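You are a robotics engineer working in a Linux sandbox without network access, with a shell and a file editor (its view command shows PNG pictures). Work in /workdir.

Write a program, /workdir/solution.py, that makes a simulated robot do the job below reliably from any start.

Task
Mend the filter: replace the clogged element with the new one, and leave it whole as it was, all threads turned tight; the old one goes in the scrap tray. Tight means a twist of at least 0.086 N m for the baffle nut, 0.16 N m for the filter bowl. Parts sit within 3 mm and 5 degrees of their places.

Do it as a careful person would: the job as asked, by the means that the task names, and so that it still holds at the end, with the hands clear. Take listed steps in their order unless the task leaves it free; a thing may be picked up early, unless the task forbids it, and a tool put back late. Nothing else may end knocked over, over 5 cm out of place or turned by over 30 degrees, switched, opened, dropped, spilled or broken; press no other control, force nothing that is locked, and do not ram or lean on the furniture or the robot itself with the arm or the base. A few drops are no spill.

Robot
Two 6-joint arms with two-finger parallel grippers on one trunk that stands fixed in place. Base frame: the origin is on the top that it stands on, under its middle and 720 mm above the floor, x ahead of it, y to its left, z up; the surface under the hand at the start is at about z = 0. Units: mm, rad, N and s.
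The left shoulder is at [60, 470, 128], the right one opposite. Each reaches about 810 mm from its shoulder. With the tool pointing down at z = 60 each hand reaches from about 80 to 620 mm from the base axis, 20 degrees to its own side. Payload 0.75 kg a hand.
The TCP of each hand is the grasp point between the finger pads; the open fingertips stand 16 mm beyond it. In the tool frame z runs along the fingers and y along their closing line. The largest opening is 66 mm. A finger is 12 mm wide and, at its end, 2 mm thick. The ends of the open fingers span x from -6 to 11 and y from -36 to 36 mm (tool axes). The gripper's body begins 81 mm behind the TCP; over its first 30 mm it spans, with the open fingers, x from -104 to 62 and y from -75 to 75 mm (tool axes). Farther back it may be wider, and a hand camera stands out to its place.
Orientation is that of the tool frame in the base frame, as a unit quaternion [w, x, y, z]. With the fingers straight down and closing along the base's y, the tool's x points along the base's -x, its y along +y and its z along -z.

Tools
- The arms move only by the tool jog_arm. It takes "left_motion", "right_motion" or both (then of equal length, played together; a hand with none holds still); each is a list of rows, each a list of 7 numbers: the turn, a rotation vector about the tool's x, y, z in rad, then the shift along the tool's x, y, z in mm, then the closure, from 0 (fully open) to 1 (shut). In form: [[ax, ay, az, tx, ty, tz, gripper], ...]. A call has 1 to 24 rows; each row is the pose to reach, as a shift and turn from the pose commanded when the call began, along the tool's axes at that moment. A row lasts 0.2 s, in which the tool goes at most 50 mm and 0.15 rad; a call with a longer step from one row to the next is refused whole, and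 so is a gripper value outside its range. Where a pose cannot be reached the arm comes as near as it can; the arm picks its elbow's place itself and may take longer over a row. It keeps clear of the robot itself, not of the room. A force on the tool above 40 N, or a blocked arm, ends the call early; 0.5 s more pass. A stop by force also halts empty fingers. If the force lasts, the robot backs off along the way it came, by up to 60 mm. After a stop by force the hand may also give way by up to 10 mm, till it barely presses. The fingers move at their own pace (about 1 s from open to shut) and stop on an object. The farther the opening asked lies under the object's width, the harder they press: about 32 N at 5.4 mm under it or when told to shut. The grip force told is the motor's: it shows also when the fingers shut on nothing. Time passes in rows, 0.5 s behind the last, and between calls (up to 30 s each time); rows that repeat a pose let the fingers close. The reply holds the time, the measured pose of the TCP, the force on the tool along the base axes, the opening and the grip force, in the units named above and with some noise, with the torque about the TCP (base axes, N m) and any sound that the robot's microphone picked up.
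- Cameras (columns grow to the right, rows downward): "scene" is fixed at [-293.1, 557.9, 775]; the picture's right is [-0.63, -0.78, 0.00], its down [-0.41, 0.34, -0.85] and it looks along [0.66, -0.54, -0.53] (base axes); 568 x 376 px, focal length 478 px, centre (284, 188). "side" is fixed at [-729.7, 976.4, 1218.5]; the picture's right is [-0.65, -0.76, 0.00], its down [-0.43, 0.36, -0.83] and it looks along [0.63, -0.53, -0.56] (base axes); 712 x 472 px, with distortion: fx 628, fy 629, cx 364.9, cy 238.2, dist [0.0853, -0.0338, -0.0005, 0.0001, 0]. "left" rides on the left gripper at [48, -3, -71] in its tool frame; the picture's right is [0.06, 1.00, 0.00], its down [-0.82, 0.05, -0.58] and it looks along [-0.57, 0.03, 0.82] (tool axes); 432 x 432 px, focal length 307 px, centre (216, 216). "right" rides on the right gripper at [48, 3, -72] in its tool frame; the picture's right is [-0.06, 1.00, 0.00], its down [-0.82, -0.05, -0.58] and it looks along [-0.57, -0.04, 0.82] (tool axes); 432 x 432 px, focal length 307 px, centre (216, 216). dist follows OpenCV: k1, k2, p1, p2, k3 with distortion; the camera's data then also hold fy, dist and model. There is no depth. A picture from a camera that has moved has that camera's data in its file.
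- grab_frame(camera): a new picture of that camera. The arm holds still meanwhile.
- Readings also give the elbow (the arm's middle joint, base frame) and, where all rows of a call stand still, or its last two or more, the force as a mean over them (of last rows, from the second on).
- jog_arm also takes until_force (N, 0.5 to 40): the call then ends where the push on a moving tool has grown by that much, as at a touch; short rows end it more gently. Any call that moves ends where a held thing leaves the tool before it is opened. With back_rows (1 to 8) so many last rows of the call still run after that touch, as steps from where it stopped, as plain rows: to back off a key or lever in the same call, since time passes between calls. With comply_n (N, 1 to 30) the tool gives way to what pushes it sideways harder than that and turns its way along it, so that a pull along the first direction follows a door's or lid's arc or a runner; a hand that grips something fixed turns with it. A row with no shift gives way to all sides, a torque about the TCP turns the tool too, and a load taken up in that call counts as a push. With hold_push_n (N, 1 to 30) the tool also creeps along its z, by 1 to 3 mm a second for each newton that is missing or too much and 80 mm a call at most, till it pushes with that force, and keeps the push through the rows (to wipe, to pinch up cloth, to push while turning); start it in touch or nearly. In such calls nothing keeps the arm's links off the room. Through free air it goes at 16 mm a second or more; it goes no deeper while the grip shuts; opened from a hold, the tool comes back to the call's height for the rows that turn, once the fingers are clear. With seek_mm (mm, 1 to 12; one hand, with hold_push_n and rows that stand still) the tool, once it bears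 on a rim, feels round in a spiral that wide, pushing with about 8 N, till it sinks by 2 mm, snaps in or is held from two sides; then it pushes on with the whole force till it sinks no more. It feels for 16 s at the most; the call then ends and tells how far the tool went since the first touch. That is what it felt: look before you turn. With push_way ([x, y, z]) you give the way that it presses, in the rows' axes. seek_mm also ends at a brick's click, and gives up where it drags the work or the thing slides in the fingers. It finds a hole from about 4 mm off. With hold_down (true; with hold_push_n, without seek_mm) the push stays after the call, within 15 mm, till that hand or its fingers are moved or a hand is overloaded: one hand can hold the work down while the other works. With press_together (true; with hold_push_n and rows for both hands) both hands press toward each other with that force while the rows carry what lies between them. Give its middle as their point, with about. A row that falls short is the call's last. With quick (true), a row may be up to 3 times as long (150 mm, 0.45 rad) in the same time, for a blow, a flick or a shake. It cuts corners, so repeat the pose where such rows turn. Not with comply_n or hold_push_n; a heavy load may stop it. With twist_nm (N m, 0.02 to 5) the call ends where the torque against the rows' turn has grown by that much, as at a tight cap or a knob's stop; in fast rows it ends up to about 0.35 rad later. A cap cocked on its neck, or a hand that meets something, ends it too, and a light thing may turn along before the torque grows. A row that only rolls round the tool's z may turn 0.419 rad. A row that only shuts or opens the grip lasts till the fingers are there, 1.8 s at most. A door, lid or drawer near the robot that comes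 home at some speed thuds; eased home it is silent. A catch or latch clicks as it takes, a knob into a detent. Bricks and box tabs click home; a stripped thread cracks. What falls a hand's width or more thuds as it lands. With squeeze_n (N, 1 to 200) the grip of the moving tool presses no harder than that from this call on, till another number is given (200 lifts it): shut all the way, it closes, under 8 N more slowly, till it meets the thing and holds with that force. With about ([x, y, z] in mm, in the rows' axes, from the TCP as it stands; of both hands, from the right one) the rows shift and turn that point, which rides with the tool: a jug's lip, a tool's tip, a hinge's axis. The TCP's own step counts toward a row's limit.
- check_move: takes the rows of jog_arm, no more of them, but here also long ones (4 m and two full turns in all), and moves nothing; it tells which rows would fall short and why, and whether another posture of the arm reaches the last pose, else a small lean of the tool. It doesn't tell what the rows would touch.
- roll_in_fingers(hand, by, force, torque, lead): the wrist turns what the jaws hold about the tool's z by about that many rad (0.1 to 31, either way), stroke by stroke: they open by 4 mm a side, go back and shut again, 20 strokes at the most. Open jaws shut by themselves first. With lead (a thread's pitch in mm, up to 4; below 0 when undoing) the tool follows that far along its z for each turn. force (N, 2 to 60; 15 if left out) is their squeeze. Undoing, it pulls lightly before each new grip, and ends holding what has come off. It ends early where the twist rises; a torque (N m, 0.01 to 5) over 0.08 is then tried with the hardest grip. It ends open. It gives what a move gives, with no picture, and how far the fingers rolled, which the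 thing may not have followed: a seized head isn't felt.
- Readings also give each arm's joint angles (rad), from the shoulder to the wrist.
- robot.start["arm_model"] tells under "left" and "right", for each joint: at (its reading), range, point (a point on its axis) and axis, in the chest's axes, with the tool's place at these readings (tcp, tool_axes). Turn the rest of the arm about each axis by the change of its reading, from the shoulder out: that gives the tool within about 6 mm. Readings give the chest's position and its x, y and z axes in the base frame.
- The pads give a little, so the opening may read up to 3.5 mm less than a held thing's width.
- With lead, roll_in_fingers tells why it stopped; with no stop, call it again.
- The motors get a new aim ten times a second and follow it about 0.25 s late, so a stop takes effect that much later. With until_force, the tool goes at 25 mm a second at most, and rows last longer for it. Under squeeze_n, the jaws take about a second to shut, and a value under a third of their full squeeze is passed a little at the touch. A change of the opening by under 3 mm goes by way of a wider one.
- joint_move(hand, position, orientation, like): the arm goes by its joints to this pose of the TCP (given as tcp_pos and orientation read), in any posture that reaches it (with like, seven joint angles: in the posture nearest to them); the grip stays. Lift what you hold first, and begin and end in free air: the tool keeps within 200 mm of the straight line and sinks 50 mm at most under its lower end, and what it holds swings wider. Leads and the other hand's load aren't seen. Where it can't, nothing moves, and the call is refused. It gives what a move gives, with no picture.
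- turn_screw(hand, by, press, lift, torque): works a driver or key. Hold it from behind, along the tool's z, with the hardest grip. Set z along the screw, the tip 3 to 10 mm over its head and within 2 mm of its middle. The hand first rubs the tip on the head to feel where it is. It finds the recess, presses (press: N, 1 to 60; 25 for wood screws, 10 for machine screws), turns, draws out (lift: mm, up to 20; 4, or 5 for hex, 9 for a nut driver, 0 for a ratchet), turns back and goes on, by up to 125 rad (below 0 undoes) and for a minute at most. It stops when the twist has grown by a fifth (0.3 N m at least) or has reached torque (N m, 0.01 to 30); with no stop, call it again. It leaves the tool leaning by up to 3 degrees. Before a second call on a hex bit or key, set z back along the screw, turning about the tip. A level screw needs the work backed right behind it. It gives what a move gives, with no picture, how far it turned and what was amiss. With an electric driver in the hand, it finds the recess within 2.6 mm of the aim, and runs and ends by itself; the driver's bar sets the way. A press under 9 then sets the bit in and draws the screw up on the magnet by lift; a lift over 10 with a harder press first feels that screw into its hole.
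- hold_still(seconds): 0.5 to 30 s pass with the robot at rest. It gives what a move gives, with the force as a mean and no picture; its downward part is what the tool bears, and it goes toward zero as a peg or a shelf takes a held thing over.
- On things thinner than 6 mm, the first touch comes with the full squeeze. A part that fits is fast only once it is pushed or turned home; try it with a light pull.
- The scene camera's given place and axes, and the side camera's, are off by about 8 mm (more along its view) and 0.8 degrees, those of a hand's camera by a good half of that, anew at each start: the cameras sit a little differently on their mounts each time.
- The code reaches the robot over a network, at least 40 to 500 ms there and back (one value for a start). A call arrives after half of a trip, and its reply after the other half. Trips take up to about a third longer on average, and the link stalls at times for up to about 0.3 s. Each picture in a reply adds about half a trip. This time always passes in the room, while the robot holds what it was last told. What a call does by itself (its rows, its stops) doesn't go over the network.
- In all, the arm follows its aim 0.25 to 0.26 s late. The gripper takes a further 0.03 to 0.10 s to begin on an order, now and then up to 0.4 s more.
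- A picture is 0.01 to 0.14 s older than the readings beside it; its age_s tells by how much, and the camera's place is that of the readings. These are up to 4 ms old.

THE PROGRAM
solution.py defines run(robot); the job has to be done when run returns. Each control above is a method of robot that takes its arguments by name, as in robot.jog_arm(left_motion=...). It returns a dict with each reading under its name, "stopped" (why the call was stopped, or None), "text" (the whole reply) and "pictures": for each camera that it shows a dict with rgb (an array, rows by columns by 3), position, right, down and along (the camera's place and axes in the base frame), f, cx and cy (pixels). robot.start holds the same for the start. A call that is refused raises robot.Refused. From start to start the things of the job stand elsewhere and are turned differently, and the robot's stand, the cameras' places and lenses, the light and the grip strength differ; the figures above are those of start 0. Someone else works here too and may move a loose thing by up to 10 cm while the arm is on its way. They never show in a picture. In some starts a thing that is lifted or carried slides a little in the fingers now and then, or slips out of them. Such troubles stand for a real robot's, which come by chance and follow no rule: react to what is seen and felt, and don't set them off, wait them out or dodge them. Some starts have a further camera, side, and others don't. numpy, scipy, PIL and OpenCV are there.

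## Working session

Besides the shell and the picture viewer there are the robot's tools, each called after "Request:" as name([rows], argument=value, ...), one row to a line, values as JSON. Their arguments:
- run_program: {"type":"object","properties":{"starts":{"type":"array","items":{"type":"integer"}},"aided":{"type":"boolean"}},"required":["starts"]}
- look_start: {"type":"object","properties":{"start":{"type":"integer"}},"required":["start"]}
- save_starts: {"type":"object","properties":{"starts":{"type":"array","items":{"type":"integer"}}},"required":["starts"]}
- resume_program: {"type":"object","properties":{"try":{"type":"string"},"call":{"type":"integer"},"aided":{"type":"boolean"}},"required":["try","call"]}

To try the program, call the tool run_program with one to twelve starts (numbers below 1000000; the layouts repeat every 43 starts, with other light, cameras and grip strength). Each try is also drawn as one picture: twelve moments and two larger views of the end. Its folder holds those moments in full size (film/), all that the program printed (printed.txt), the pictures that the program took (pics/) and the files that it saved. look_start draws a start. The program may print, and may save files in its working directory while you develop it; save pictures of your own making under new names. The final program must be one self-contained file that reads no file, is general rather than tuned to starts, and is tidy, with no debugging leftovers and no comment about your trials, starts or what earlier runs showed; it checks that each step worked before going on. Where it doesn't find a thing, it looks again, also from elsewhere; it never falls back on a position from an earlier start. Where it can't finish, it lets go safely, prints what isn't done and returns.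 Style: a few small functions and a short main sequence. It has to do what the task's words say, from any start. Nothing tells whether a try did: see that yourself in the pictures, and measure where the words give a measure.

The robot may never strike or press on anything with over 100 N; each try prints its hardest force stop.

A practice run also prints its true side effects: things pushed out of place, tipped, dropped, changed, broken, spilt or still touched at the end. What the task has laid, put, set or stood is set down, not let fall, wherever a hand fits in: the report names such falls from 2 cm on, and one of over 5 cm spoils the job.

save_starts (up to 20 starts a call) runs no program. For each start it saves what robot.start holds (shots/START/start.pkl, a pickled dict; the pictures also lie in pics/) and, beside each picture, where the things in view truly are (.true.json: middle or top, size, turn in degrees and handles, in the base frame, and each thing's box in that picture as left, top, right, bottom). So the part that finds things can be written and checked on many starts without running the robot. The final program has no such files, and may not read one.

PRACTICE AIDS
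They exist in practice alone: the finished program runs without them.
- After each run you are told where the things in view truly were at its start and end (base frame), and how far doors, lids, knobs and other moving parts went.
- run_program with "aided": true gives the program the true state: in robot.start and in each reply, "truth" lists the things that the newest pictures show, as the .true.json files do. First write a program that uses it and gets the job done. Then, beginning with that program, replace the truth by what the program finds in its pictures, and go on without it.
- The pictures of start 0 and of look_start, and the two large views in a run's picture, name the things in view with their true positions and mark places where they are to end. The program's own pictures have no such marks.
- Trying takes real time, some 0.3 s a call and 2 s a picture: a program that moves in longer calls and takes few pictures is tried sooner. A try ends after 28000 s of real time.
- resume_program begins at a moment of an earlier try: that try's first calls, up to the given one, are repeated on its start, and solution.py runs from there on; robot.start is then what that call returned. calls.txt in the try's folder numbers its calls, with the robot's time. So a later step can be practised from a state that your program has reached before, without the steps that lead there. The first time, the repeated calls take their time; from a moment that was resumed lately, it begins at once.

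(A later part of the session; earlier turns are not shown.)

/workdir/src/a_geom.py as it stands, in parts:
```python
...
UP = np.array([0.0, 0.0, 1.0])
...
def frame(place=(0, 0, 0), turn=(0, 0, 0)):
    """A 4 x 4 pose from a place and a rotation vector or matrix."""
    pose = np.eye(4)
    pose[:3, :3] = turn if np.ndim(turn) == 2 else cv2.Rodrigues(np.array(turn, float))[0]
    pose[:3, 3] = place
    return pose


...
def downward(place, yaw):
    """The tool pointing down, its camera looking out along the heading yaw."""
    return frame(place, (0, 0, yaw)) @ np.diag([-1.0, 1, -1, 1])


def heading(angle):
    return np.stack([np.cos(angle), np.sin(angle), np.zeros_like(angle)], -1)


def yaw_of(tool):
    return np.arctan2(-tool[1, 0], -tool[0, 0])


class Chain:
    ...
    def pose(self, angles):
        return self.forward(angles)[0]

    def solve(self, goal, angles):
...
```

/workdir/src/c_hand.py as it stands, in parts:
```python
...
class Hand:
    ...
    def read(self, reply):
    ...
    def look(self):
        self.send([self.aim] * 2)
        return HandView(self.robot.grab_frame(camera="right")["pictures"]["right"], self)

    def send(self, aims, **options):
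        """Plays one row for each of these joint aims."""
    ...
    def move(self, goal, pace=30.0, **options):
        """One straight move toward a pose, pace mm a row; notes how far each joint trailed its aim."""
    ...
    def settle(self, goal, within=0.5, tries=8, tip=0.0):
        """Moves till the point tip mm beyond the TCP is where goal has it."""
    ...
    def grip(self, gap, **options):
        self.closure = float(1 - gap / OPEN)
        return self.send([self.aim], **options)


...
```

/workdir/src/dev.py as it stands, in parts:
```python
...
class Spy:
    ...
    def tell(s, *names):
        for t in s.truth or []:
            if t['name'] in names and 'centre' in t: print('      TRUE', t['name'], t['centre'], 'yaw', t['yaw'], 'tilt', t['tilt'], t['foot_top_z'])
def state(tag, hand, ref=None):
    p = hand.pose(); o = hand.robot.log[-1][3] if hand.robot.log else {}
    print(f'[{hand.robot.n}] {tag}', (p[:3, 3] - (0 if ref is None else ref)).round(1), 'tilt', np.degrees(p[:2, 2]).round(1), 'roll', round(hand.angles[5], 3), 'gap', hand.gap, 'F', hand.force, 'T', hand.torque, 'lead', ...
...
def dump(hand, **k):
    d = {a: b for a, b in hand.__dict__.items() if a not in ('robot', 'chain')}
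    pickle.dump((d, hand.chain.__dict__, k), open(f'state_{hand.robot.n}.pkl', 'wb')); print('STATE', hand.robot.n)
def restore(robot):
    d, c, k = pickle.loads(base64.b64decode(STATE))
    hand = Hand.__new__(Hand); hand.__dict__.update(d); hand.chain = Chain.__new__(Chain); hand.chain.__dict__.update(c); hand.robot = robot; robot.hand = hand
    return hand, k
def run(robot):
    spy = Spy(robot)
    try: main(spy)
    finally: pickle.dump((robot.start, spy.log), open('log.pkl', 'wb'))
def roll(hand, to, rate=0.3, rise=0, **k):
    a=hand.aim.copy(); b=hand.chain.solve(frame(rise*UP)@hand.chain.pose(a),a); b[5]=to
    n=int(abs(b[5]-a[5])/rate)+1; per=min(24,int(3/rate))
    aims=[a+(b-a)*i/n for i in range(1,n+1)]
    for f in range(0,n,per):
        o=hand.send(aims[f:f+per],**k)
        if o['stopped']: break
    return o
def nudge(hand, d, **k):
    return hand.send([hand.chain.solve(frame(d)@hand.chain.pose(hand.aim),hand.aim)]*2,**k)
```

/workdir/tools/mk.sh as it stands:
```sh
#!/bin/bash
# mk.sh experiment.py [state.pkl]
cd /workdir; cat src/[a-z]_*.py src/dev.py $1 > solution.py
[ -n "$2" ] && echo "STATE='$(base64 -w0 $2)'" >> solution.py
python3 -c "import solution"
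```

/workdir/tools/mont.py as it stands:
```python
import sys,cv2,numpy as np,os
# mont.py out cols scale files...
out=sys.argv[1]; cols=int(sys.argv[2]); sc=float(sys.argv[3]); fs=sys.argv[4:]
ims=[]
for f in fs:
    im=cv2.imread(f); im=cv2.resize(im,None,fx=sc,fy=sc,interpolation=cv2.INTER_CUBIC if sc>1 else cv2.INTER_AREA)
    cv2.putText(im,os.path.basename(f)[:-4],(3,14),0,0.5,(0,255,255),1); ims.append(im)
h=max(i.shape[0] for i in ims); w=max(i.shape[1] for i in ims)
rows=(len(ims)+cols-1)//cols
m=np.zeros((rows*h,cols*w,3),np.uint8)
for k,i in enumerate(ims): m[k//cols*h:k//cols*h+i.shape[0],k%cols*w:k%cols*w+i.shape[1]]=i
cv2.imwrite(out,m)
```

Request:
run_program(starts=[0], aided=true)

```text
start 0: the program crashed; ended at 60 s after 43 calls; force stops 2, the hardest at 42 N; side effects: none; picture: runs/008_start0/film.png
truly, at the start (base frame, mm): element middle [348.0, -191.0, 20.0], turned 90.0 degrees; baffle nut middle [283.0, -70.0, 102.0], turned -90.0 degrees; filter bowl middle [283.0, -70.0, 89.0], turned -90.0 degrees; clogged element middle [283.0, -70.0, 74.0], turned -90.0 degrees; scrap tray top [328.0, -340.0, 4.0], turned -90.0 degrees; finished rotor middle [318.0, 490.0, 95.0], turned -90.0 degrees; steel hub middle [458.0, 571.0, 28.0], turned -90.0 degrees; scrap tray middle [328.0, -340.0, 10.0], turned -90.0 degrees; moulded carrier middle [428.0, 320.0, 24.0], turned -90.0 degrees; leaflet middle [631.0, 530.0, 133.0], turned -90.0 degrees; aluminium sleeve middle [283.0, 320.0, 21.0], turned -90.0 degrees; leaflet middle [550.0, -224.0, 133.0], turned -81.0 degrees; yellow tray middle [308.0, 680.0, 10.0], turned -90.0 degrees
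truly, at the end (base frame, mm): element middle [348.0, -191.0, 20.0], turned 90.0 degrees; baffle nut middle [283.0, -70.0, 102.0], turned -90.0 degrees; filter bowl middle [283.0, -70.0, 89.0], turned -88.0 degrees; clogged element middle [283.0, -70.0, 74.0], turned -90.0 degrees; scrap tray top [328.0, -340.0, 4.0], turned -90.0 degrees; finished rotor middle [318.0, 490.0, 95.0], turned -90.0 degrees; steel hub middle [458.0, 571.0, 28.0], turned -90.0 degrees; scrap tray middle [328.0, -340.0, 10.0], turned -90.0 degrees; leaflet middle [550.0, -224.0, 133.0], turned -81.0 degrees; moulded carrier middle [428.0, 320.0, 24.0], turned -90.0 degrees; leaflet middle [631.0, 530.0, 133.0], turned -90.0 degrees; aluminium sleeve middle [283.0, 320.0, 21.0], turned -90.0 degrees; yellow tray middle [308.0, 680.0, 10.0], turned -90.0 degrees
1.2] roll -0.099 gap 52.5 F [ -7.5 -15.  -30.5] T [ 0.41 -0.21 -0.21] lead [ -1. -46. -31.  11.  13. -20.] None 48.2
[33] z8 [ -1.1  -1.4 125.2] tilt [-0.8 -1.7] roll -0.099 gap 52.5 F [2.5 5.8 3.7] T [-0.44  0.13 -0.03] lead [ -2. -14.  -3.  11.  -2.  -4.] stopped in row 2 (right hand): the force on the tool passed its limit at 40 N (the readings are from after the stop); the commanded pose is now the measured one 49.5
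[34] z-16 [ -1.1  -1.5 124.9] tilt [-0.2 -0.3] roll -0.098 gap 52.5 F [ 1.7  2.6 19.1] T [-0.43  0.24 -0.04] lead [ -1.  15.   5.   9. -13.  -4.] None 50.7
[35] z-16 [ -0.1   0.2 120.9] tilt [0.4 0.6] roll -0.085 gap 52.5 F [-0.3  0.2 28.9] T [-0.51  0.32 -0.23] lead [ -1.  32.  21.   9. -28. -16.] None 51.9
[36] z-8 [  0.2   0.8 116.5] tilt [0.6 1.1] roll -0.083 gap 52.1 F [-0.5 -0.3 34.8] T [-0.65  0.37 -0.28] lead [ -0.  40.  20.   8. -25. -18.] None 53.1
[37] z-8 [  0.6   1.1 115.4] tilt [0.9 1.6] roll -0.08 gap 52.1 F [-1.3 -0.4 -2.6] T [ 0.   -0.37 -0.01] lead [ -2. -14.  -3.  11.  -2.  -4.] stopped in row 2 (right hand): the force on the tool passed its limit at 42 N (the readings are from after the stop); the commanded pose is now the measured one 54.4
[38] z24 [  0.3   0.9 116.2] tilt [0.2 0.2] roll -0.08 gap 52.5 F [ -1.7  -4.  -33.1] T [ 0.66 -0.45 -0.01] lead [ -2. -47. -30.  12.  30.  -6.] None 55.6
[42] down [  0.1   0.5 112.1] tilt [0.1 0. ] roll -0.111 gap 66.0 F [ 3.3  6.1 -1.5] T [ 0.21 -0.13  0.02] lead [  0. -34.   4.  14.  -6.   0.] None 59.9
Traceback (most recent call last):
  File "solution.py", line 423, in run
    try: main(spy)
         ~~~~^^^^^
  File "solution.py", line 448, in main
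    roll(hand,2.8); state('back', hand, S)
    ~~~~^^^^^^^^^^
  File "solution.py", line 430, in roll
    o=hand.send(aims[f:f+per],**k)
  File "solution.py", line 305, in send
    reply = self.read(self.robot.jog_arm(right_motion=rows, **options))
                      ~~~~~~~~~~~~~~~~~~^^^^^^^^^^^^^^^^^^^^^^^^^^^^^^
  File "solution.py", line 401, in call
    o = f(**k)
Refused: row 1 steps farther than a row can; nothing moved
```

```bash
cd /workdir; head -c 5500 $(ls -d runs/* | tail -1)/printed.txt
```

```text
calib 0.94 [-0.08 -0.38  0.37  1.5   0.87  6.22] [ 49.09   7.45 -79.23] [275.61 -67.46  -0.64] 0.28 [0.71 0.68 0.7  1.61 1.64 0.82] 0.62
[23] above [  0.1   0.7 159.3] tilt [ 0.2 -0. ] roll -0.116 gap 66.0 F [ -5.5 -13.   -3.1] T [-0.16  0.17 -0.04] lead [ 1.  1. -9. 10. -8. -5.] None 37.9
[26] down [  0.5  -0.1 111.7] tilt [ 0.  -0.2] roll -0.112 gap 66.0 F [-1.8 -3.4 -5.7] T [ 0.17 -0.05 -0.02] lead [  1. -32.  -9.  10.  -2.  -6.] None 41.1
[-0.34 -0.39  0.29] 0.8680555555555556
STATE 28
[29] grip [  0.2   0.8 113.6] tilt [0.1 0. ] roll -0.111 gap 52.8 F [ 3.9  5.5 -0.7] T [-0.26  0.21  0.01] lead [  0. -31.  -4.   9.  -5.  -7.] None 44.6
[30] z8 [  0.2   0.8 113.7] tilt [0.1 0. ] roll -0.111 gap 52.8 F [ -3.8  -7.4 -19.9] T [ 0.49 -0.26  0.01] lead [  0. -36. -23.   9.  19.  -7.] None 45.8
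[31] z8 [ -0.4  -0.4 117.6] tilt [-0.1 -0.5] roll -0.101 gap 52.5 F [ -6.4 -11.  -29.1] T [ 0.47 -0.24 -0.2 ] lead [ -1. -40. -31.  11.  21. -17.] None 47.0
[32] z8 [ -1.3  -1.1 123.1] tilt [-0.5 -1.2] roll -0.099 gap 52.5 F [ -7.5 -15.  -30.5] T [ 0.41 -0.21 -0.21] lead [ -1. -46. -31.  11.  13. -20.] None 48.2
[33] z8 [ -1.1  -1.4 125.2] tilt [-0.8 -1.7] roll -0.099 gap 52.5 F [2.5 5.8 3.7] T [-0.44  0.13 -0.03] lead [ -2. -14.  -3.  11.  -2.  -4.] stopped in row 2 (right hand): the force on the tool passed its limit at 40 N (the readings are from after the stop); the commanded pose is now the measured one 49.5
[34] z-16 [ -1.1  -1.5 124.9] tilt [-0.2 -0.3] roll -0.098 gap 52.5 F [ 1.7  2.6 19.1] T [-0.43  0.24 -0.04] lead [ -1.  15.   5.   9. -13.  -4.] None 50.7
[35] z-16 [ -0.1   0.2 120.9] tilt [0.4 0.6] roll -0.085 gap 52.5 F [-0.3  0.2 28.9] T [-0.51  0.32 -0.23] lead [ -1.  32.  21.   9. -28. -16.] None 51.9
[36] z-8 [  0.2   0.8 116.5] tilt [0.6 1.1] roll -0.083 gap 52.1 F [-0.5 -0.3 34.8] T [-0.65  0.37 -0.28] lead [ -0.  40.  20.   8. -25. -18.] None 53.1
[37] z-8 [  0.6   1.1 115.4] tilt [0.9 1.6] roll -0.08 gap 52.1 F [-1.3 -0.4 -2.6] T [ 0.   -0.37 -0.01] lead [ -2. -14.  -3.  11.  -2.  -4.] stopped in row 2 (right hand): the force on the tool passed its limit at 42 N (the readings are from after the stop); the commanded pose is now the measured one 54.4
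[38] z24 [  0.3   0.9 116.2] tilt [0.2 0.2] roll -0.08 gap 52.5 F [ -1.7  -4.  -33.1] T [ 0.66 -0.45 -0.01] lead [ -2. -47. -30.  12.  30.  -6.] None 55.6
[42] down [  0.1   0.5 112.1] tilt [0.1 0. ] roll -0.111 gap 66.0 F [ 3.3  6.1 -1.5] T [ 0.21 -0.13  0.02] lead [  0. -34.   4.  14.  -6.   0.] None 59.9
Traceback (most recent call last):
  File "solution.py", line 423, in run
    try: main(spy)
         ~~~~^^^^^
  File "solution.py", line 448, in main
    roll(hand,2.8); state('back', hand, S)
    ~~~~^^^^^^^^^^
  File "solution.py", line 430, in roll
    o=hand.send(aims[f:f+per],**k)
  File "solution.py", line 305, in send
    reply = self.read(self.robot.jog_arm(right_motion=rows, **options))
                      ~~~~~~~~~~~~~~~~~~^^^^^^^^^^^^^^^^^^^^^^^^^^^^^^
  File "solution.py", line 401, in call
    o = f(**k)
Refused: row 1 steps farther than a row can; nothing moved
```

```bash
cd /workdir; python3 - <<'E'
s=open('src/dev.py').read()
a=s.index('def roll('); b=s.index('def nudge')
s=s[:a]+'''def roll(hand, to, rate=0.3, rise=0, **k):
    by=to-hand.aim[5]; n=int(abs(by)/rate)+1
    for f in range(0,n,24):
        rows=[[0,0,float(by*i/n),0,0,float(-rise*i/n),hand.closure] for i in range(1,min(24,n-f)+1)]
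        o=hand.read(hand.robot.jog_arm(right_motion=rows,**k))
        hand.aim=hand.chain.solve(hand.chain.pose(hand.aim)@frame(rows[-1][3:6],rows[-1][:3]),hand.aim+np.eye(6)[5]*rows[-1][2])
        if o['stopped']: hand.aim=hand.angles.copy(); break
    return o
'''+s[b:]
s=s.replace("    finally: pickle","    finally: print(' '*3000); pickle")
open('src/dev.py','w').write(s)
E
cat > /tmp/e1.py <<'E'
def main(robot):
    hand,k=restore(robot); stand=k['stand']; S=stand[:3,3]
    roll(hand,2.8); state('back', hand, S)
    hand.grip(0); state('grip', hand, S)
    for k in range(6): roll(hand,hand.aim[5]-.02); state('tw', hand, S)
    for k in range(4):
        for to in (0,-2.8): roll(hand,to,rise=1.3); state('roll', hand, S)
        hand.look(); robot.tell('filter bowl'); dump(hand, stand=stand)
        hand.grip(66); roll(hand,2.8); hand.grip(0); state('grip', hand, S)
E
tools/mk.sh /tmp/e1.py runs/008_start0/state_28.pkl
```

```text
(no output)
```

Request:
resume_program(try="008_start0", call=28, aided=true)

```text
start 0: the program ran to its end; ended at 114 s after 36 calls; force stops 0; side effects: af bowl is still touched; picture: runs/009_start0/film.png
truly, at the start (base frame, mm): element middle [348.0, -191.0, 20.0], turned 90.0 degrees; baffle nut middle [283.0, -70.0, 102.0], turned -90.0 degrees; filter bowl middle [283.0, -70.0, 89.0], turned -90.0 degrees; clogged element middle [283.0, -70.0, 74.0], turned -90.0 degrees; scrap tray top [328.0, -340.0, 4.0], turned -90.0 degrees; finished rotor middle [318.0, 490.0, 95.0], turned -90.0 degrees; steel hub middle [458.0, 571.0, 28.0], turned -90.0 degrees; scrap tray middle [328.0, -340.0, 10.0], turned -90.0 degrees; moulded carrier middle [428.0, 320.0, 24.0], turned -90.0 degrees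; leaflet middle [631.0, 530.0, 133.0], turned -90.0 degrees; aluminium sleeve middle [283.0, 320.0, 21.0], turned -90.0 degrees; leaflet middle [550.0, -224.0, 133.0], turned -81.0 degrees; yellow tray middle [308.0, 680.0, 10.0], turned -90.0 degrees
truly, at the end (base frame, mm): element middle [348.0, -191.0, 20.0], turned 90.0 degrees; baffle nut middle [283.0, -70.0, 102.0], turned -90.0 degrees; filter bowl middle [283.0, -70.0, 93.0], turned 114.0 degrees; clogged element middle [283.0, -70.0, 74.0], turned -90.0 degrees; scrap tray top [328.0, -340.0, 4.0], turned -90.0 degrees; finished rotor middle [318.0, 490.0, 95.0], turned -90.0 degrees; steel hub middle [458.0, 571.0, 28.0], turned -90.0 degrees; scrap tray middle [328.0, -340.0, 10.0], turned -90.0 degrees; moulded carrier middle [428.0, 320.0, 24.0], turned -90.0 degrees; leaflet middle [550.0, -224.0, 133.0], turned -81.0 degrees; leaflet middle [631.0, 530.0, 133.0], turned -90.0 degrees; aluminium sleeve middle [283.0, 320.0, 21.0], turned -90.0 degrees; yellow tray middle [308.0, 680.0, 10.0], turned -90.0 degrees
```

```bash
cd /workdir; cat > tools/p.sh <<'E'
#!/bin/bash
cd /workdir; for d in $(ls -d runs/* | tail -${1:-1}); do echo "== $d"; grep -v '^ *$' $d/printed.txt; done
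E
chmod +x tools/p.sh; tools/p.sh
```

```text
== runs/009_start0
[1] back [  0.6   1.3 115. ] tilt [0.2 0. ] roll 2.793 gap 66.0 F [ 1.7  2.9 -3.1] T [-0.22  0.08  0.03] lead [ -0. -31.   0.  11.  -8.   7.] None 45.7
[2] grip [  0.1   1.5 115.1] tilt [0.2 0. ] roll 2.802 gap 52.1 F [-1.6 -1.1 -3.1] T [ 0.11 -0.13  0.03] lead [ -2. -31.   0.  11.  -9.  -2.] None 47.4
[3] tw [  0.1   1.5 115.1] tilt [0.2 0. ] roll 2.802 gap 52.1 F [-1.6 -1.  -2.8] T [-0.02 -0.18 -0.27] lead [ -2. -31.   0.  11.  -8. -22.] None 48.4
[4] tw [  0.1   1.5 115.1] tilt [0.2 0. ] roll 2.787 gap 52.1 F [-2.   0.5 -1.2] T [-0.07 -0.31 -0.29] lead [ -2. -31.   0.  11.  -8. -27.] None 49.4
[5] tw [  0.1   1.5 115.1] tilt [0.1 0.1] roll 2.769 gap 52.1 F [-1.8 -1.5 -1.2] T [-0.03 -0.36 -0.32] lead [ -1. -30.  -1.   9.  -7. -29.] None 50.4
[6] tw [  0.1   1.5 115.1] tilt [0.2 0.1] roll 2.747 gap 52.1 F [-2.1 -1.5 -2.3] T [ 0.02 -0.41 -0.31] lead [ -1. -30.  -1.  11.  -7. -28.] None 51.4
[7] tw [ -0.    1.5 115.1] tilt [0.2 0.1] roll 2.726 gap 52.1 F [-1.8 -0.9 -2.3] T [-0.01 -0.41 -0.3 ] lead [ -1. -30.  -1.  11.  -7. -26.] None 52.4
[8] tw [ -0.    1.5 115.1] tilt [0.2 0.1] roll 2.71 gap 52.1 F [-2.1 -0.3 -1.7] T [ 0.02 -0.44 -0.36] lead [ -1. -30.  -1.  10.  -7. -31.] None 53.4
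[9] roll [ -1.   -1.5 115.8] tilt [ 0.  -0.5] roll 0.012 gap 52.1 F [-0.8 -1.5 -0.2] T [ 0.07 -0.09 -0.08] lead [ -2. -27.  -7.  13. -14. -12.] None 56.2
[10] roll [  1.    0.9 116.8] tilt [0.3 0.2] roll -2.785 gap 52.1 F [ 0.6 -2.  -6.2] T [-0.09 -0.09 -0.04] lead [  1. -29.  -5.  12.  -1. -15.] None 59.0
      TRUE filter bowl [283.0, -70.0, 90.0] yaw -130.0 tilt 0 [44.0, 137.0]
STATE 12
[15] grip [  0.1   2.1 119.5] tilt [0.4 0.5] roll 2.804 gap 52.8 F [-0.3  3.2 -0.4] T [ 0.02 -0.26  0.01] lead [ -2. -25.  -2.  10.  -3.  -4.] None 68.4
[16] roll [ -1.6  -2.2 120.2] tilt [-0.1 -0.6] roll 0.021 gap 52.8 F [ -5.8 -11.8   0.2] T [ 0.37 -0.06 -0.03] lead [ -1. -24.  -6.  12. -20. -21.] None 71.2
[17] roll [  1.3   1.3 121.1] tilt [0.5 0.5] roll -2.784 gap 52.8 F [ 0.9  1.8 -1.3] T [-0.44  0.   -0.03] lead [  1. -25.  -6.  12.   2. -16.] None 74.0
      TRUE filter bowl [283.0, -70.0, 92.0] yaw -170.0 tilt 0 [46.0, 139.0]
STATE 19
[22] grip [  0.4   2.2 123.3] tilt [0.5 0.6] roll 2.804 gap 52.8 F [-1.6 -4.6 -1.2] T [ 0.26 -0.13  0.07] lead [ -1. -24.   1.  11.  -5.  -4.] None 83.6
[23] roll [ -0.9   0.2 124.6] tilt [0.2 0.1] roll 0.018 gap 52.5 F [ 0.9 -0.1  1.1] T [-0.38  0.3  -0.06] lead [ -2. -23.  -2.  11. -13. -18.] None 86.4
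[24] roll [  0.1   0.  125.1] tilt [0.4 0.1] roll -2.781 gap 52.5 F [ 1.7  3.3 -0.7] T [-0.4   0.26  0.  ] lead [ -1. -23.  -4.  14.  -8. -19.] None 89.2
      TRUE filter bowl [282.0, -71.0, 94.0] yaw 151.0 tilt 2 [46.0, 142.0]
STATE 26
[29] grip [  0.4   1.7 127.1] tilt [0.6 0.7] roll 2.804 gap 52.1 F [-1.1 -2.6 -0.2] T [ 0.13 -0.12 -0.01] lead [ -1. -20.  -3.  13.  -2.  -4.] None 98.4
[30] roll [ -0.9   0.3 127.3] tilt [0.3 0.3] roll 0.011 gap 52.1 F [-2.9 -7.3 -4.2] T [-0.01  0.06 -0.02] lead [ -2. -20.  -5.  11.  -8. -11.] None 101.3
[31] roll [ -0.7  -0.8 128.1] tilt [ 0.3 -0.1] roll -2.785 gap 52.1 F [-2.4 -7.  -2.6] T [-0.51  0.26 -0.01] lead [ -1. -22.  -4.  13. -14. -15.] None 104.1
      TRUE filter bowl [282.0, -71.0, 94.0] yaw 112.0 tilt 2 [46.0, 142.0]
STATE 33
[36] grip [  0.3   2.  129.5] tilt [0.7 0.8] roll 2.805 gap 52.5 F [2.5 6.5 0.3] T [-0.31  0.1   0.01] lead [ -2. -20.  -3.  13.   0.  -5.] None 113.4
```

```bash
cd /workdir; tail -n 2 runs/009_start0/calls.txt; cat > /tmp/e1.py <<'E'
def main(robot):
    hand,k=restore(robot); stand=k['stand']; S=stand[:3,3]
    p=hand.pose(); yaw=np.arctan2(S[1]+470, S[0]-60)
    for d in (4,8,16): hand.move(frame(d*UP)@p,5); state('up',hand,S)
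    hand.move(frame(80*UP)@p,10); state('up',hand,S)
    roll(hand,-.11); hand.look(); state('up',hand,S); robot.tell('filter bowl')
    P=np.array([170,-220,0.]); y2=np.arctan2(P[1]+470, P[0]-60)
    hand.move(downward(P+208*UP,y2)); hand.settle(downward(P+100*UP,y2),1.5); hand.look(); state('over',hand,P); robot.tell('filter bowl')
    for z in (92,88,84,82,80,78,76): hand.move(downward(P+z*UP,y2),5); state(f'dn{z}',hand,P)
    hand.look(); robot.tell('filter bowl')
    hand.slack=pickle.loads(base64.b64decode(STATE))[0]['slack']
    hand.send([hand.angles+hand.slack.mean(0)]); hand.grip(66); state('open',hand,P)
    hand.move(downward(P+150*UP,y2),15); hand.look(); robot.tell('filter bowl')
    hand.move(downward(S+150*UP-50*heading(yaw),yaw)); hand.look()
    hand.move(downward(S+100*UP-70*heading(yaw),yaw)); hand.look()
    hand.move(downward(S+150*UP-50*heading(yaw),yaw));
    hand.settle(downward(S+140*UP,yaw),1.5); hand.look()
    hand.settle(downward(S+116*UP,yaw),.7); hand.look(); state('nut',hand,S)
    dump(hand, stand=stand)
E
tools/mk.sh /tmp/e1.py runs/009_start0/state_33.pkl
```

```text
63 111.7 s jog_arm
64 113.4 s jog_arm
```

Request:
resume_program(try="009_start0", call=61, aided=true)

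```text
start 0: the program ran to its end; ended at 152 s after 41 calls; force stops 0; side effects: none; picture: runs/010_start0/film.png
truly, at the start (base frame, mm): element middle [348.0, -191.0, 20.0], turned 90.0 degrees; baffle nut middle [283.0, -70.0, 102.0], turned -90.0 degrees; filter bowl middle [283.0, -70.0, 89.0], turned -90.0 degrees; clogged element middle [283.0, -70.0, 74.0], turned -90.0 degrees; scrap tray top [328.0, -340.0, 4.0], turned -90.0 degrees; finished rotor middle [318.0, 490.0, 95.0], turned -90.0 degrees; steel hub middle [458.0, 571.0, 28.0], turned -90.0 degrees; scrap tray middle [328.0, -340.0, 10.0], turned -90.0 degrees; moulded carrier middle [428.0, 320.0, 24.0], turned -90.0 degrees; leaflet middle [631.0, 530.0, 133.0], turned -90.0 degrees; aluminium sleeve middle [283.0, 320.0, 21.0], turned -90.0 degrees; leaflet middle [550.0, -224.0, 133.0], turned -81.0 degrees; yellow tray middle [308.0, 680.0, 10.0], turned -90.0 degrees
truly, at the end (base frame, mm): element middle [348.0, -191.0, 20.0], turned 90.0 degrees; baffle nut middle [283.0, -70.0, 102.0], turned -90.0 degrees; filter bowl middle [178.0, -219.0, 47.0], turned -38.0 degrees; clogged element middle [283.0, -70.0, 74.0], turned -90.0 degrees; scrap tray top [328.0, -340.0, 4.0], turned -90.0 degrees; finished rotor middle [318.0, 490.0, 95.0], turned -90.0 degrees; steel hub middle [458.0, 571.0, 28.0], turned -90.0 degrees; scrap tray middle [328.0, -340.0, 10.0], turned -90.0 degrees; leaflet middle [550.0, -224.0, 133.0], turned -81.0 degrees; moulded carrier middle [428.0, 320.0, 24.0], turned -90.0 degrees; leaflet middle [631.0, 530.0, 133.0], turned -90.0 degrees; aluminium sleeve middle [283.0, 320.0, 21.0], turned -90.0 degrees; yellow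 tray middle [308.0, 680.0, 10.0], turned -90.0 degrees
```

```bash
cd /workdir; tools/p.sh; d=$(ls -d runs/* | tail -1); python3 tools/mont.py v/m.png 4 1 $(ls $d/pics/*right.png | tail -n 8)
```

```text
== runs/010_start0
[1] up [ -0.1   0.2 133.1] tilt [0.3 0.1] roll -2.793 gap 52.1 F [-2.5 -4.5 -7.7] T [ 0.29 -0.15 -0.02] lead [ -1. -33.  -4.  13.  -4.  -7.] None 106.8
[2] up [ -0.1   0.2 135.2] tilt [0.5 0.2] roll -2.791 gap 52.1 F [ 1.5  1.1 -7.1] T [ 0.33 -0.09  0.05] lead [  1. -34.  -8.  11.   5.  -1.] None 107.8
[3] up [ -1.3  -0.8 142.9] tilt [ 0.3 -0.2] roll -2.793 gap 52.1 F [-0.8 -3.1 -8.7] T [ 0.28 -0.12  0.01] lead [ -0. -35. -11.  12.   4.   0.] None 109.1
[4] up [ -0.3  -0.5 206.2] tilt [ 0.1 -0.1] roll -2.792 gap 52.1 F [ -8.  -14.8  -9.4] T [ 0.26 -0.2   0.01] lead [ -3.   1. -13.   9.   6.  -0.] None 111.3
[7] up [  0.3   0.2 207.2] tilt [ 0.1 -0.3] roll -0.107 gap 52.1 F [-3.9 -9.2 -4.5] T [-0.04  0.11  0.03] lead [-3. -6.  1. 11. -5. -3.] None None
      TRUE filter bowl [285.0, -69.0, 173.0] yaw -42.0 tilt 2 [125.0, 221.0]
[12] over [ 1.   0.7 99.9] tilt [0.  0.1] roll -0.11 gap 52.1 F [-4.6 -7.5 -2.3] T [-0.1  -0.02 -0.02] lead [ -0.   5. -10.  14.  -3.  -6.] None None
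      TRUE filter bowl [178.0, -220.0, 67.0] yaw -38.0 tilt 2 [19.0, 114.0]
[13] dn92 [ 0.  -1.3 91.9] tilt [-0.1 -0.1] roll -0.11 gap 52.1 F [2.3 1.4 5.3] T [-0.29  0.13  0.02] lead [ 3.  9.  5. 12. -6. -5.] None 123.3
[14] dn88 [ 0.4 -0.3 87.9] tilt [-0.1 -0.2] roll -0.11 gap 52.1 F [0.8 0.7 5.8] T [-0.28  0.17  0.02] lead [ 4.  5.  8. 10. -9. -5.] None 124.3
[15] dn84 [ 0.2 -0.2 84.1] tilt [-0.1 -0.2] roll -0.108 gap 52.1 F [1.3 1.8 4.4] T [-0.27  0.19 -0.03] lead [  4.   4.  10.   9. -13.  -6.] None 125.3
[16] dn82 [-0.3 -0.1 81.9] tilt [0.1 0.1] roll -0.107 gap 52.1 F [2.4 1.5 4.9] T [-0.25  0.16 -0.06] lead [  2.   6.   7.  11. -10.  -9.] None 126.4
[17] dn80 [-0.3 -0.2 80.6] tilt [0.1 0.1] roll -0.11 gap 52.1 F [-0.9  2.  10.2] T [-0.17  0.16 -0.06] lead [ -3.   9.   7.  15. -11.  -8.] None 127.4
[18] dn78 [-0.3 -0.2 80.5] tilt [0.1 0.2] roll -0.108 gap 52.1 F [-1.3 -3.7 16.4] T [-0.29  0.25  0.13] lead [ -4.  16.   8.  15. -15.  -6.] None 128.4
[19] dn76 [ 0.4  1.6 80.1] tilt [0.4 0.7] roll -0.107 gap 52.1 F [-0.9 -2.6 21.9] T [-0.36  0.34  0.05] lead [ -5.  25.  12.  16. -16. -11.] None 129.4
      TRUE filter bowl [178.0, -219.0, 47.0] yaw -38.0 tilt 1 [0.0, 94.0]
[23] open [ 0.8  1.4 80. ] tilt [0.4 0.7] roll -0.108 gap 66.0 F [-0.1  1.8 -4.5] T [ 0.05 -0.07  0.02] lead [ -1. -14.  -2.  11.  -3.  -3.] None 133.3
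      TRUE filter bowl [178.0, -219.0, 47.0] yaw -38.0 tilt 0 [0.0, 93.0]
[41] nut [  0.3   0.1 117.9] tilt [0.1 0. ] roll -0.11 gap 66.0 F [-0.6  0.4 -7. ] T [ 0.28 -0.09 -0.01] lead [ -7. -30. -10.  15.   2.  -8.] None None
STATE 41
```

View /workdir/v/m.png

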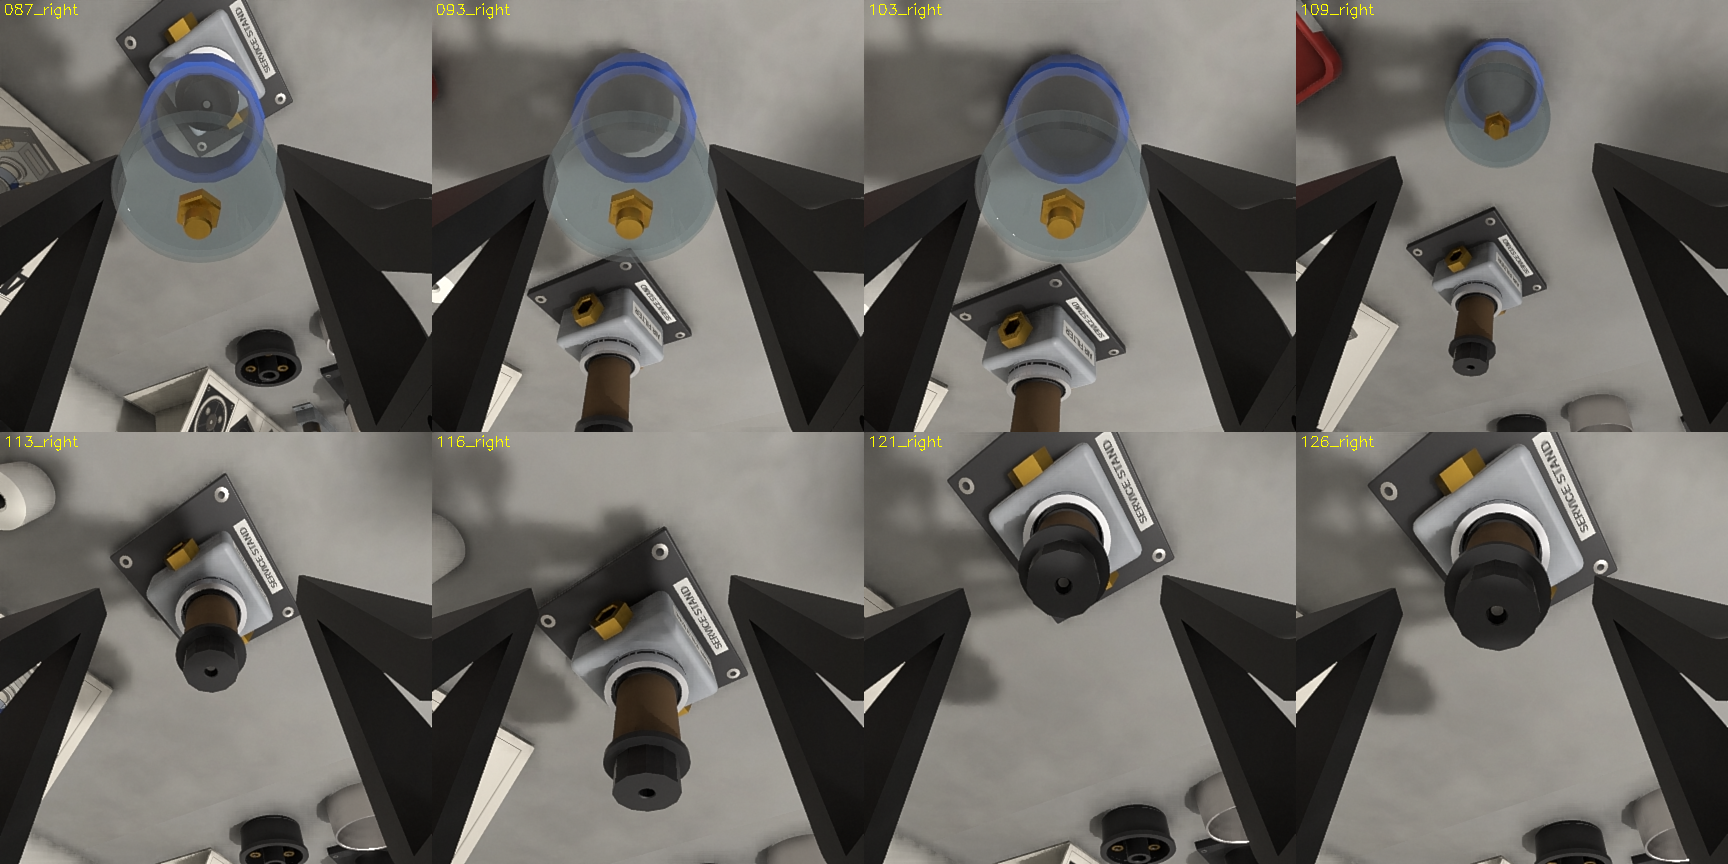

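```bash
cd /workdir; cat > /tmp/e1.py <<'E'
def main(robot):
    hand,k=restore(robot); stand=k['stand']; S=stand[:3,3]; yaw=np.arctan2(S[1]+470, S[0]-60)
    sl=hand.slack.copy()
    roll(hand,2.8); y=yaw_of(hand.pose())
    for k in range(14):
        hand.settle(downward(S+(116+k*.9)*UP,y),.7)
        hand.grip(0); state('grip', hand, S)
        if k==0:
            hand.look()
            for i in range(4): roll(hand,hand.aim[5]-.02); state('tw', hand, S)
        roll(hand,-2.8,rise=1); state('roll', hand, S)
        z=hand.pose()[2,3]; nudge(hand,6*UP); state('pull', hand, S)
        hand.look(); robot.tell('baffle nut')
        if hand.pose()[2,3]-z>2.5 and k>2: break
        nudge(hand,-6*UP)
        hand.grip(40); roll(hand,2.8)
    dump(hand, stand=stand)
E
tools/mk.sh /tmp/e1.py runs/010_start0/state_41.pkl
```

```text
(no output)
```

Request:
resume_program(try="010_start0", call=102, aided=true)

```text
start 0: the program ran to its end; ended at 368 s after 130 calls; force stops 0; side effects: af baffle is still touched; picture: runs/011_start0/film.png
truly, at the start (base frame, mm): element middle [348.0, -191.0, 20.0], turned 90.0 degrees; baffle nut middle [283.0, -70.0, 102.0], turned -90.0 degrees; filter bowl middle [283.0, -70.0, 89.0], turned -90.0 degrees; clogged element middle [283.0, -70.0, 74.0], turned -90.0 degrees; scrap tray top [328.0, -340.0, 4.0], turned -90.0 degrees; finished rotor middle [318.0, 490.0, 95.0], turned -90.0 degrees; steel hub middle [458.0, 571.0, 28.0], turned -90.0 degrees; scrap tray middle [328.0, -340.0, 10.0], turned -90.0 degrees; moulded carrier middle [428.0, 320.0, 24.0], turned -90.0 degrees; leaflet middle [631.0, 530.0, 133.0], turned -90.0 degrees; aluminium sleeve middle [283.0, 320.0, 21.0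], turned -90.0 degrees; leaflet middle [550.0, -224.0, 133.0], turned -81.0 degrees; yellow tray middle [308.0, 680.0, 10.0], turned -90.0 degrees
truly, at the end (base frame, mm): element middle [348.0, -191.0, 20.0], turned 90.0 degrees; baffle nut middle [284.0, -69.0, 112.0], turned -18.0 degrees; filter bowl middle [178.0, -219.0, 47.0], turned -38.0 degrees; clogged element middle [283.0, -70.0, 74.0], turned -90.0 degrees; scrap tray top [328.0, -340.0, 4.0], turned -90.0 degrees; finished rotor middle [318.0, 490.0, 95.0], turned -90.0 degrees; steel hub middle [458.0, 571.0, 28.0], turned -90.0 degrees; scrap tray middle [328.0, -340.0, 10.0], turned -90.0 degrees; leaflet middle [550.0, -224.0, 133.0], turned -81.0 degrees; moulded carrier middle [428.0, 320.0, 24.0], turned -90.0 degrees; leaflet middle [631.0, 530.0, 133.0], turned -90.0 degrees; aluminium sleeve middle [283.0, 320.0, 21.0], turned -90.0 degrees; yellow tray middle [308.0, 680.0, 10.0], turned -90.0 degrees
```

```bash
cd /workdir; tools/p.sh
```

```text
== runs/011_start0
[6] grip [ -0.1  -0.2 114.5] tilt [-0.1  0.1] roll 2.797 gap 26.1 F [2.2 8.2 0.2] T [-0.22  0.1   0.02] lead [ -6. -33.   4.  12.  -4.  -7.] None 160.4
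[9] tw [ -0.1  -0.2 114.4] tilt [-0.1  0.2] roll 2.783 gap 26.1 F [ 5.2 15.1 -0.6] T [-0.49 -0.07 -0.18] lead [ -6. -31.   1.  11.   0. -14.] None 163.1
[10] tw [ -0.1  -0.2 114.5] tilt [-0.3  0.3] roll 2.765 gap 26.1 F [ 3.8  9.7 -0.2] T [-0.19 -0.29 -0.15] lead [ -5. -31.   2.   8.  -1. -16.] None 164.1
[11] tw [ -0.1  -0.2 114.5] tilt [-0.3  0.3] roll 2.75 gap 26.1 F [-0.6 -0.3 -4.9] T [ 0.4  -0.09 -0.15] lead [ -5. -31.   2.   8.  -1. -21.] None 165.1
[12] tw [ -0.1  -0.2 114.5] tilt [-0.2  0.2] roll 2.728 gap 26.1 F [-1.3  1.4 -5.8] T [ 0.4  -0.07 -0.14] lead [ -5. -32.   3.  10.  -2. -19.] None 166.1
[13] roll [ -0.1  -0.1 115.7] tilt [-0.1  0.4] roll -2.783 gap 26.1 F [ 1.7  7.3 -4.7] T [-0.1  -0.11 -0.04] lead [ -5. -29.   0.   9.   2. -17.] None 170.8
[14] pull [ -0.2  -0.1 115.8] tilt [-0.1  0.3] roll -2.791 gap 26.1 F [ -3.1  -4.  -22. ] T [ 0.46 -0.44 -0.04] lead [ -6. -34. -13.  11.  19.  -9.] None 171.9
      TRUE baffle nut [283.0, -70.0, 103.0] yaw -130.0 tilt 0 [95.0, 111.0]
[22] grip [ -0.2   0.3 117.3] tilt [-0.1 -0.2] roll 2.795 gap 26.7 F [ -7.5 -13.4   0.8] T [ 0.45 -0.21  0.02] lead [-1.  0. -7. 10. -2. -5.] None 183.9
[23] roll [ -0.1   0.3 118.1] tilt [-0.  -0.7] roll -2.782 gap 26.7 F [-2.6 -5.4  2.6] T [-0.41 -0.11  0.01] lead [ -2.  -5.  -0.  15. -11. -18.] None 188.5
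[24] pull [ -0.1   0.3 118.1] tilt [-0.1 -0.7] roll -2.791 gap 26.7 F [ -7.6 -13.1 -10.6] T [ 0.43 -0.28  0.02] lead [ -2. -10. -12.  13.   5.  -9.] None 189.7
      TRUE baffle nut [283.0, -70.0, 104.0] yaw -169.0 tilt 0 [96.0, 112.0]
[31] grip [ -0.4  -0.4 117.3] tilt [-0.4  0.2] roll 2.794 gap 26.7 F [ 2.8  8.8 -0.2] T [-0.29  0.   -0.01] lead [ -4. -31.   3.   7.  -2.  -4.] None 200.8
[32] roll [ -0.5  -0.1 118.1] tilt [-0.2  0.3] roll -2.789 gap 26.7 F [ 2.2  7.  -0.3] T [-0.06 -0.17  0.03] lead [ -5. -30.   1.   9.   2. -11.] None 205.4
[33] pull [ -0.5  -0.1 118.2] tilt [-0.2  0.1] roll -2.79 gap 26.7 F [ -2.4  -0.3 -15.8] T [ 0.52 -0.31  0.01] lead [ -6. -35. -12.  10.  18. -10.] None 206.6
      TRUE baffle nut [283.0, -70.0, 105.0] yaw 150.0 tilt 0 [97.0, 113.0]
[46] grip [ -0.5  -0.5 118.8] tilt [ 0.2 -0.1] roll 2.802 gap 26.1 F [ 8.2 15.3  0.2] T [-0.27  0.12 -0.01] lead [ -1. -33.   6.  12.   5.  -8.] None 223.8
[47] roll [ -0.8  -0.3 119.8] tilt [ 0.2 -0.1] roll -2.783 gap 26.1 F [ 3.9  5.1 -5.1] T [ 0.58 -0.04 -0.01] lead [ -1. -33.   6.  11.   5. -17.] None 228.4
[48] pull [ -0.9  -0.3 119.8] tilt [ 0.3 -0.1] roll -2.792 gap 26.1 F [  1.    0.1 -20.8] T [ 0.6  -0.29 -0.02] lead [ -2. -35. -10.  12.  25.  -8.] None 229.6
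      TRUE baffle nut [283.0, -70.0, 106.0] yaw 110.0 tilt 0 [98.0, 114.0]
[57] grip [ -0.2   0.2 119.4] tilt [-0.1  0.1] roll 2.797 gap 26.7 F [ 6.7 14.   1.2] T [-0.37 -0.1  -0.01] lead [ -6. -36.  10.  12.  -2.  -5.] None 243.1
[58] roll [ -0.2  -0.1 120.3] tilt [-0.2  0.1] roll -2.782 gap 26.7 F [ 8.8 18.8  0.8] T [-0.46  0.07 -0.07] lead [ -5. -34.   7.  11.   0. -18.] None 247.7
[59] pull [ -0.3  -0.1 120.4] tilt [-0.2  0.1] roll -2.788 gap 26.7 F [  1.3   2.6 -15.2] T [ 0.51 -0.28  0.  ] lead [ -5. -38.  -7.  11.  18. -12.] None 248.9
      TRUE baffle nut [283.0, -70.0, 106.0] yaw 71.0 tilt 0 [98.0, 114.0]
[66] grip [ -0.1   1.4 121. ] tilt [ 0.3 -0.1] roll 2.802 gap 26.7 F [ -5.5 -10.2  -1. ] T [ 0.31 -0.01  0.  ] lead [ -2.  -1.  -4.  13.  -3. -11.] None 259.9
[67] roll [  0.7   0.9 121.8] tilt [ 0.3 -0.2] roll -2.785 gap 26.4 F [ -4.5 -10.2  -0.4] T [-0.12 -0.09  0.  ] lead [ -1.  -2.  -3.  15.  -5. -15.] None 264.5
[68] pull [  0.7   1.  121.8] tilt [ 0.1 -0.5] roll -2.794 gap 26.4 F [ -6.2 -12.7  -8.2] T [ 0.58 -0.25  0.05] lead [ -0. -11.  -9.  14.   3.  -6.] None 265.7
      TRUE baffle nut [283.0, -70.0, 107.0] yaw 29.0 tilt 0 [99.0, 115.0]
[76] grip [ -0.4   0.2 120.5] tilt [ 0.3 -0.1] roll 2.799 gap 26.1 F [ -6.3 -14.   -0.4] T [0.37 0.02 0.02] lead [ -2.   1. -10.  15.  -2.  -8.] None 277.8
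[77] roll [  0.    0.7 121.4] tilt [ 0.2 -0.5] roll -2.786 gap 26.1 F [ -6.  -13.   -2.1] T [ 0.01 -0.11  0.01] lead [ -2.  -6.  -1.  15. -11. -14.] None 282.4
[78] pull [  0.    0.8 123.3] tilt [ 0.2 -0.5] roll -2.79 gap 26.1 F [ -6.5 -11.4  -4.8] T [ 0.26 -0.2  -0.01] lead [ -2.  -9. -10.  15.   1. -10.] None 283.6
      TRUE baffle nut [283.0, -69.0, 111.0] yaw -11.0 tilt 1 [102.0, 119.0]
[85] grip [  0.1  -0.8 123.6] tilt [-0.1  0.2] roll 2.795 gap 26.4 F [ 6.3 14.1  1.2] T [-0.33  0.12  0.02] lead [ -3. -31.   6.  10.  -3.  -3.] None 294.7
[86] roll [ -0.6  -0.6 124.7] tilt [-0.2  0.3] roll -2.789 gap 26.4 F [ 4.5 13.   0.3] T [-0.2   0.06 -0.04] lead [ -3. -30.   6.   9.  -4. -10.] None 299.3
[87] pull [ -0.9  -0.6 125. ] tilt [-0.2  0.3] roll -2.795 gap 26.4 F [ 0.8  2.7 -7.3] T [ 0.39 -0.28  0.01] lead [ -4. -33.  -9.   9.  14.  -5.] None 300.5
      TRUE baffle nut [283.0, -71.0, 110.0] yaw -46.0 tilt 0 [102.0, 118.0]
[101] grip [ -1.1  -1.7 120.6] tilt [ 0.1 -0.4] roll 2.801 gap 26.7 F [ 0.4 -0.7  4.1] T [0.03 0.03 0.  ] lead [-0.  1.  6. 17. -6. -7.] None 318.9
[102] roll [ -1.7  -0.8 120.6] tilt [-0.  -0.3] roll -2.784 gap 26.7 F [ 0.2 -1.   5.2] T [ 0.37 -0.16 -0.05] lead [ -2.  -1.   6.  15.  -4. -16.] None 323.5
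[103] pull [ -2.2  -1.2 121.4] tilt [-0.1 -0.6] roll -2.791 gap 26.7 F [-2.7 -6.7 -4.6] T [ 0.42 -0.23  0.  ] lead [ -2.  -7.  -3.  15.   5. -10.] None 324.7
      TRUE baffle nut [283.0, -70.0, 109.0] yaw -87.0 tilt 1 [101.0, 117.0]
[117] grip [ -0.5  -0.7 122.4] tilt [ 0.1 -0.2] roll 2.8 gap 26.4 F [ 9.2 13.6  0.6] T [-0.27  0.31 -0.01] lead [  1. -35.   5.  13.  -2.  -7.] None 343.2
[118] roll [ -1.1  -0.5 124.1] tilt [ 0.2 -0.1] roll -2.787 gap 26.4 F [5.8 8.1 0.1] T [0.04 0.01 0.03] lead [ -0. -33.   3.  13.  -1. -13.] None 347.8
[119] pull [ -1.4  -0.8 125.5] tilt [-0.  -0.3] roll -2.791 gap 26.4 F [ 0.8  0.6 -9.2] T [ 0.31 -0.23 -0.02] lead [ -0. -37.  -6.  12.   8.  -9.] None 349.0
      TRUE baffle nut [282.0, -70.0, 112.0] yaw 24.0 tilt 0 [104.0, 120.0]
[126] grip [  0.3  -0.  125.9] tilt [0.  0.1] roll 2.797 gap 26.7 F [ -7.1 -13.6  -0.4] T [ 0.3  -0.1   0.03] lead [-3. -1. -7. 11. -2. -3.] None 359.9
[127] roll [  0.3   0.4 126.7] tilt [-0.2 -0.1] roll -2.784 gap 26.4 F [-4.2 -6.7  0.9] T [-0.06  0.12 -0.04] lead [ -3.  -5.  -1.   9.  -8. -16.] None 364.6
[128] pull [  0.5   0.4 129.1] tilt [-0.1 -0.2] roll -2.787 gap 26.4 F [ -6.6 -12.2  -5.4] T [ 0.32 -0.1   0.01] lead [ -4.  -8.  -9.  12.   3. -13.] None 365.8
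      TRUE baffle nut [284.0, -69.0, 112.0] yaw -18.0 tilt 0 [103.0, 120.0]
STATE 130
```

```bash
cd /workdir; cat >> src/dev.py <<'E'
def putdown(hand,P,y,z0,gap):
    sl=hand.slack.copy()
    hand.settle(downward(P+(z0+10)*UP,y),1.5); hand.look()
    for z in np.arange(z0+6,z0-8,-1.5):
        hand.move(downward(P+z*UP,y),5)
        if hand.force[2]>10: break
    state('down',hand,P); hand.slack=sl
    hand.send([hand.angles+hand.slack.mean(0)]); hand.grip(gap)
    hand.move(downward(P+(z0+50)*UP,y),15); hand.look()
def radial(P): return np.arctan2(P[1]+470, P[0]-60)
E
cat > /tmp/e1.py <<'E'
def main(robot):
    hand,k=restore(robot); stand=k['stand']; S=stand[:3,3]; yaw=radial(S)
    hand.move(frame(30*UP)@hand.pose(),10); roll(hand,-.11)
    N=np.array([150,-120,0.]); hand.move(downward(N+155*UP,radial(N))); putdown(hand,N,radial(N),25,45); robot.tell('baffle nut')
    hand.move(downward(N+150*UP,radial(N))); hand.settle(downward(S+150*UP,yaw),1.5); hand.look()
    hand.settle(downward(S+92*UP,yaw),.8); hand.grip(0,squeeze_n=15); state('old',hand,S); hand.look()
    hand.move(downward(S+160*UP,yaw),6); state('up',hand,S); hand.look(); robot.tell('clogged element')
    T=np.array([321,-340,0.]); hand.move(downward(T+160*UP,radial(T))); putdown(hand,T,radial(T),42,66); robot.tell('clogged element')
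    hand.move(downward(T+160*UP,radial(T)))
    hand.move(downward(S+150*UP-50*heading(yaw),yaw)); hand.look()
    hand.move(downward(S+95*UP-50*heading(yaw),yaw)); hand.look()
    hand.move(downward(S+150*UP-50*heading(yaw),yaw))
    E=np.array([341,-189,0.]); hand.settle(downward(E+150*UP,radial(E)),3); hand.settle(downward(E+75*UP,radial(E)),1.5); hand.look()
    dump(hand, stand=stand)
E
tools/mk.sh /tmp/e1.py runs/011_start0/state_130.pkl
```

```text
(no output)
```

Request:
resume_program(try="011_start0", call=232, aided=true)

```text
start 0: the program ran to its end; ended at 444 s after 63 calls; force stops 0; side effects: none; picture: runs/012_start0/film.png
truly, at the start (base frame, mm): element middle [348.0, -191.0, 20.0], turned 90.0 degrees; baffle nut middle [283.0, -70.0, 102.0], turned -90.0 degrees; filter bowl middle [283.0, -70.0, 89.0], turned -90.0 degrees; clogged element middle [283.0, -70.0, 74.0], turned -90.0 degrees; scrap tray top [328.0, -340.0, 4.0], turned -90.0 degrees; finished rotor middle [318.0, 490.0, 95.0], turned -90.0 degrees; steel hub middle [458.0, 571.0, 28.0], turned -90.0 degrees; scrap tray middle [328.0, -340.0, 10.0], turned -90.0 degrees; moulded carrier middle [428.0, 320.0, 24.0], turned -90.0 degrees; leaflet middle [631.0, 530.0, 133.0], turned -90.0 degrees; aluminium sleeve middle [283.0, 320.0, 21.0], turned -90.0 degrees; leaflet middle [550.0, -224.0, 133.0], turned -81.0 degrees; yellow tray middle [308.0, 680.0, 10.0], turned -90.0 degrees
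truly, at the end (base frame, mm): element middle [277.0, -212.0, 20.0], turned 89.0 degrees; baffle nut middle [157.0, -121.0, 8.0], turned -158.0 degrees; filter bowl middle [178.0, -219.0, 47.0], turned -38.0 degrees; clogged element middle [328.0, -341.0, 24.0], turned -126.0 degrees; scrap tray top [328.0, -340.0, 4.0], turned -90.0 degrees; scrap tray middle [328.0, -340.0, 10.0], turned -90.0 degrees; leaflet middle [550.0, -224.0, 133.0], turned -81.0 degrees; finished rotor middle [318.0, 490.0, 95.0], turned -90.0 degrees; steel hub middle [458.0, 571.0, 28.0], turned -90.0 degrees; moulded carrier middle [428.0, 320.0, 24.0], turned -90.0 degrees; leaflet middle [631.0, 530.0, 133.0], turned -90.0 degrees; aluminium sleeve middle [283.0, 320.0, 21.0], turned -90.0 degrees; yellow tray middle [308.0, 680.0, 10.0], turned -90.0 degrees
```

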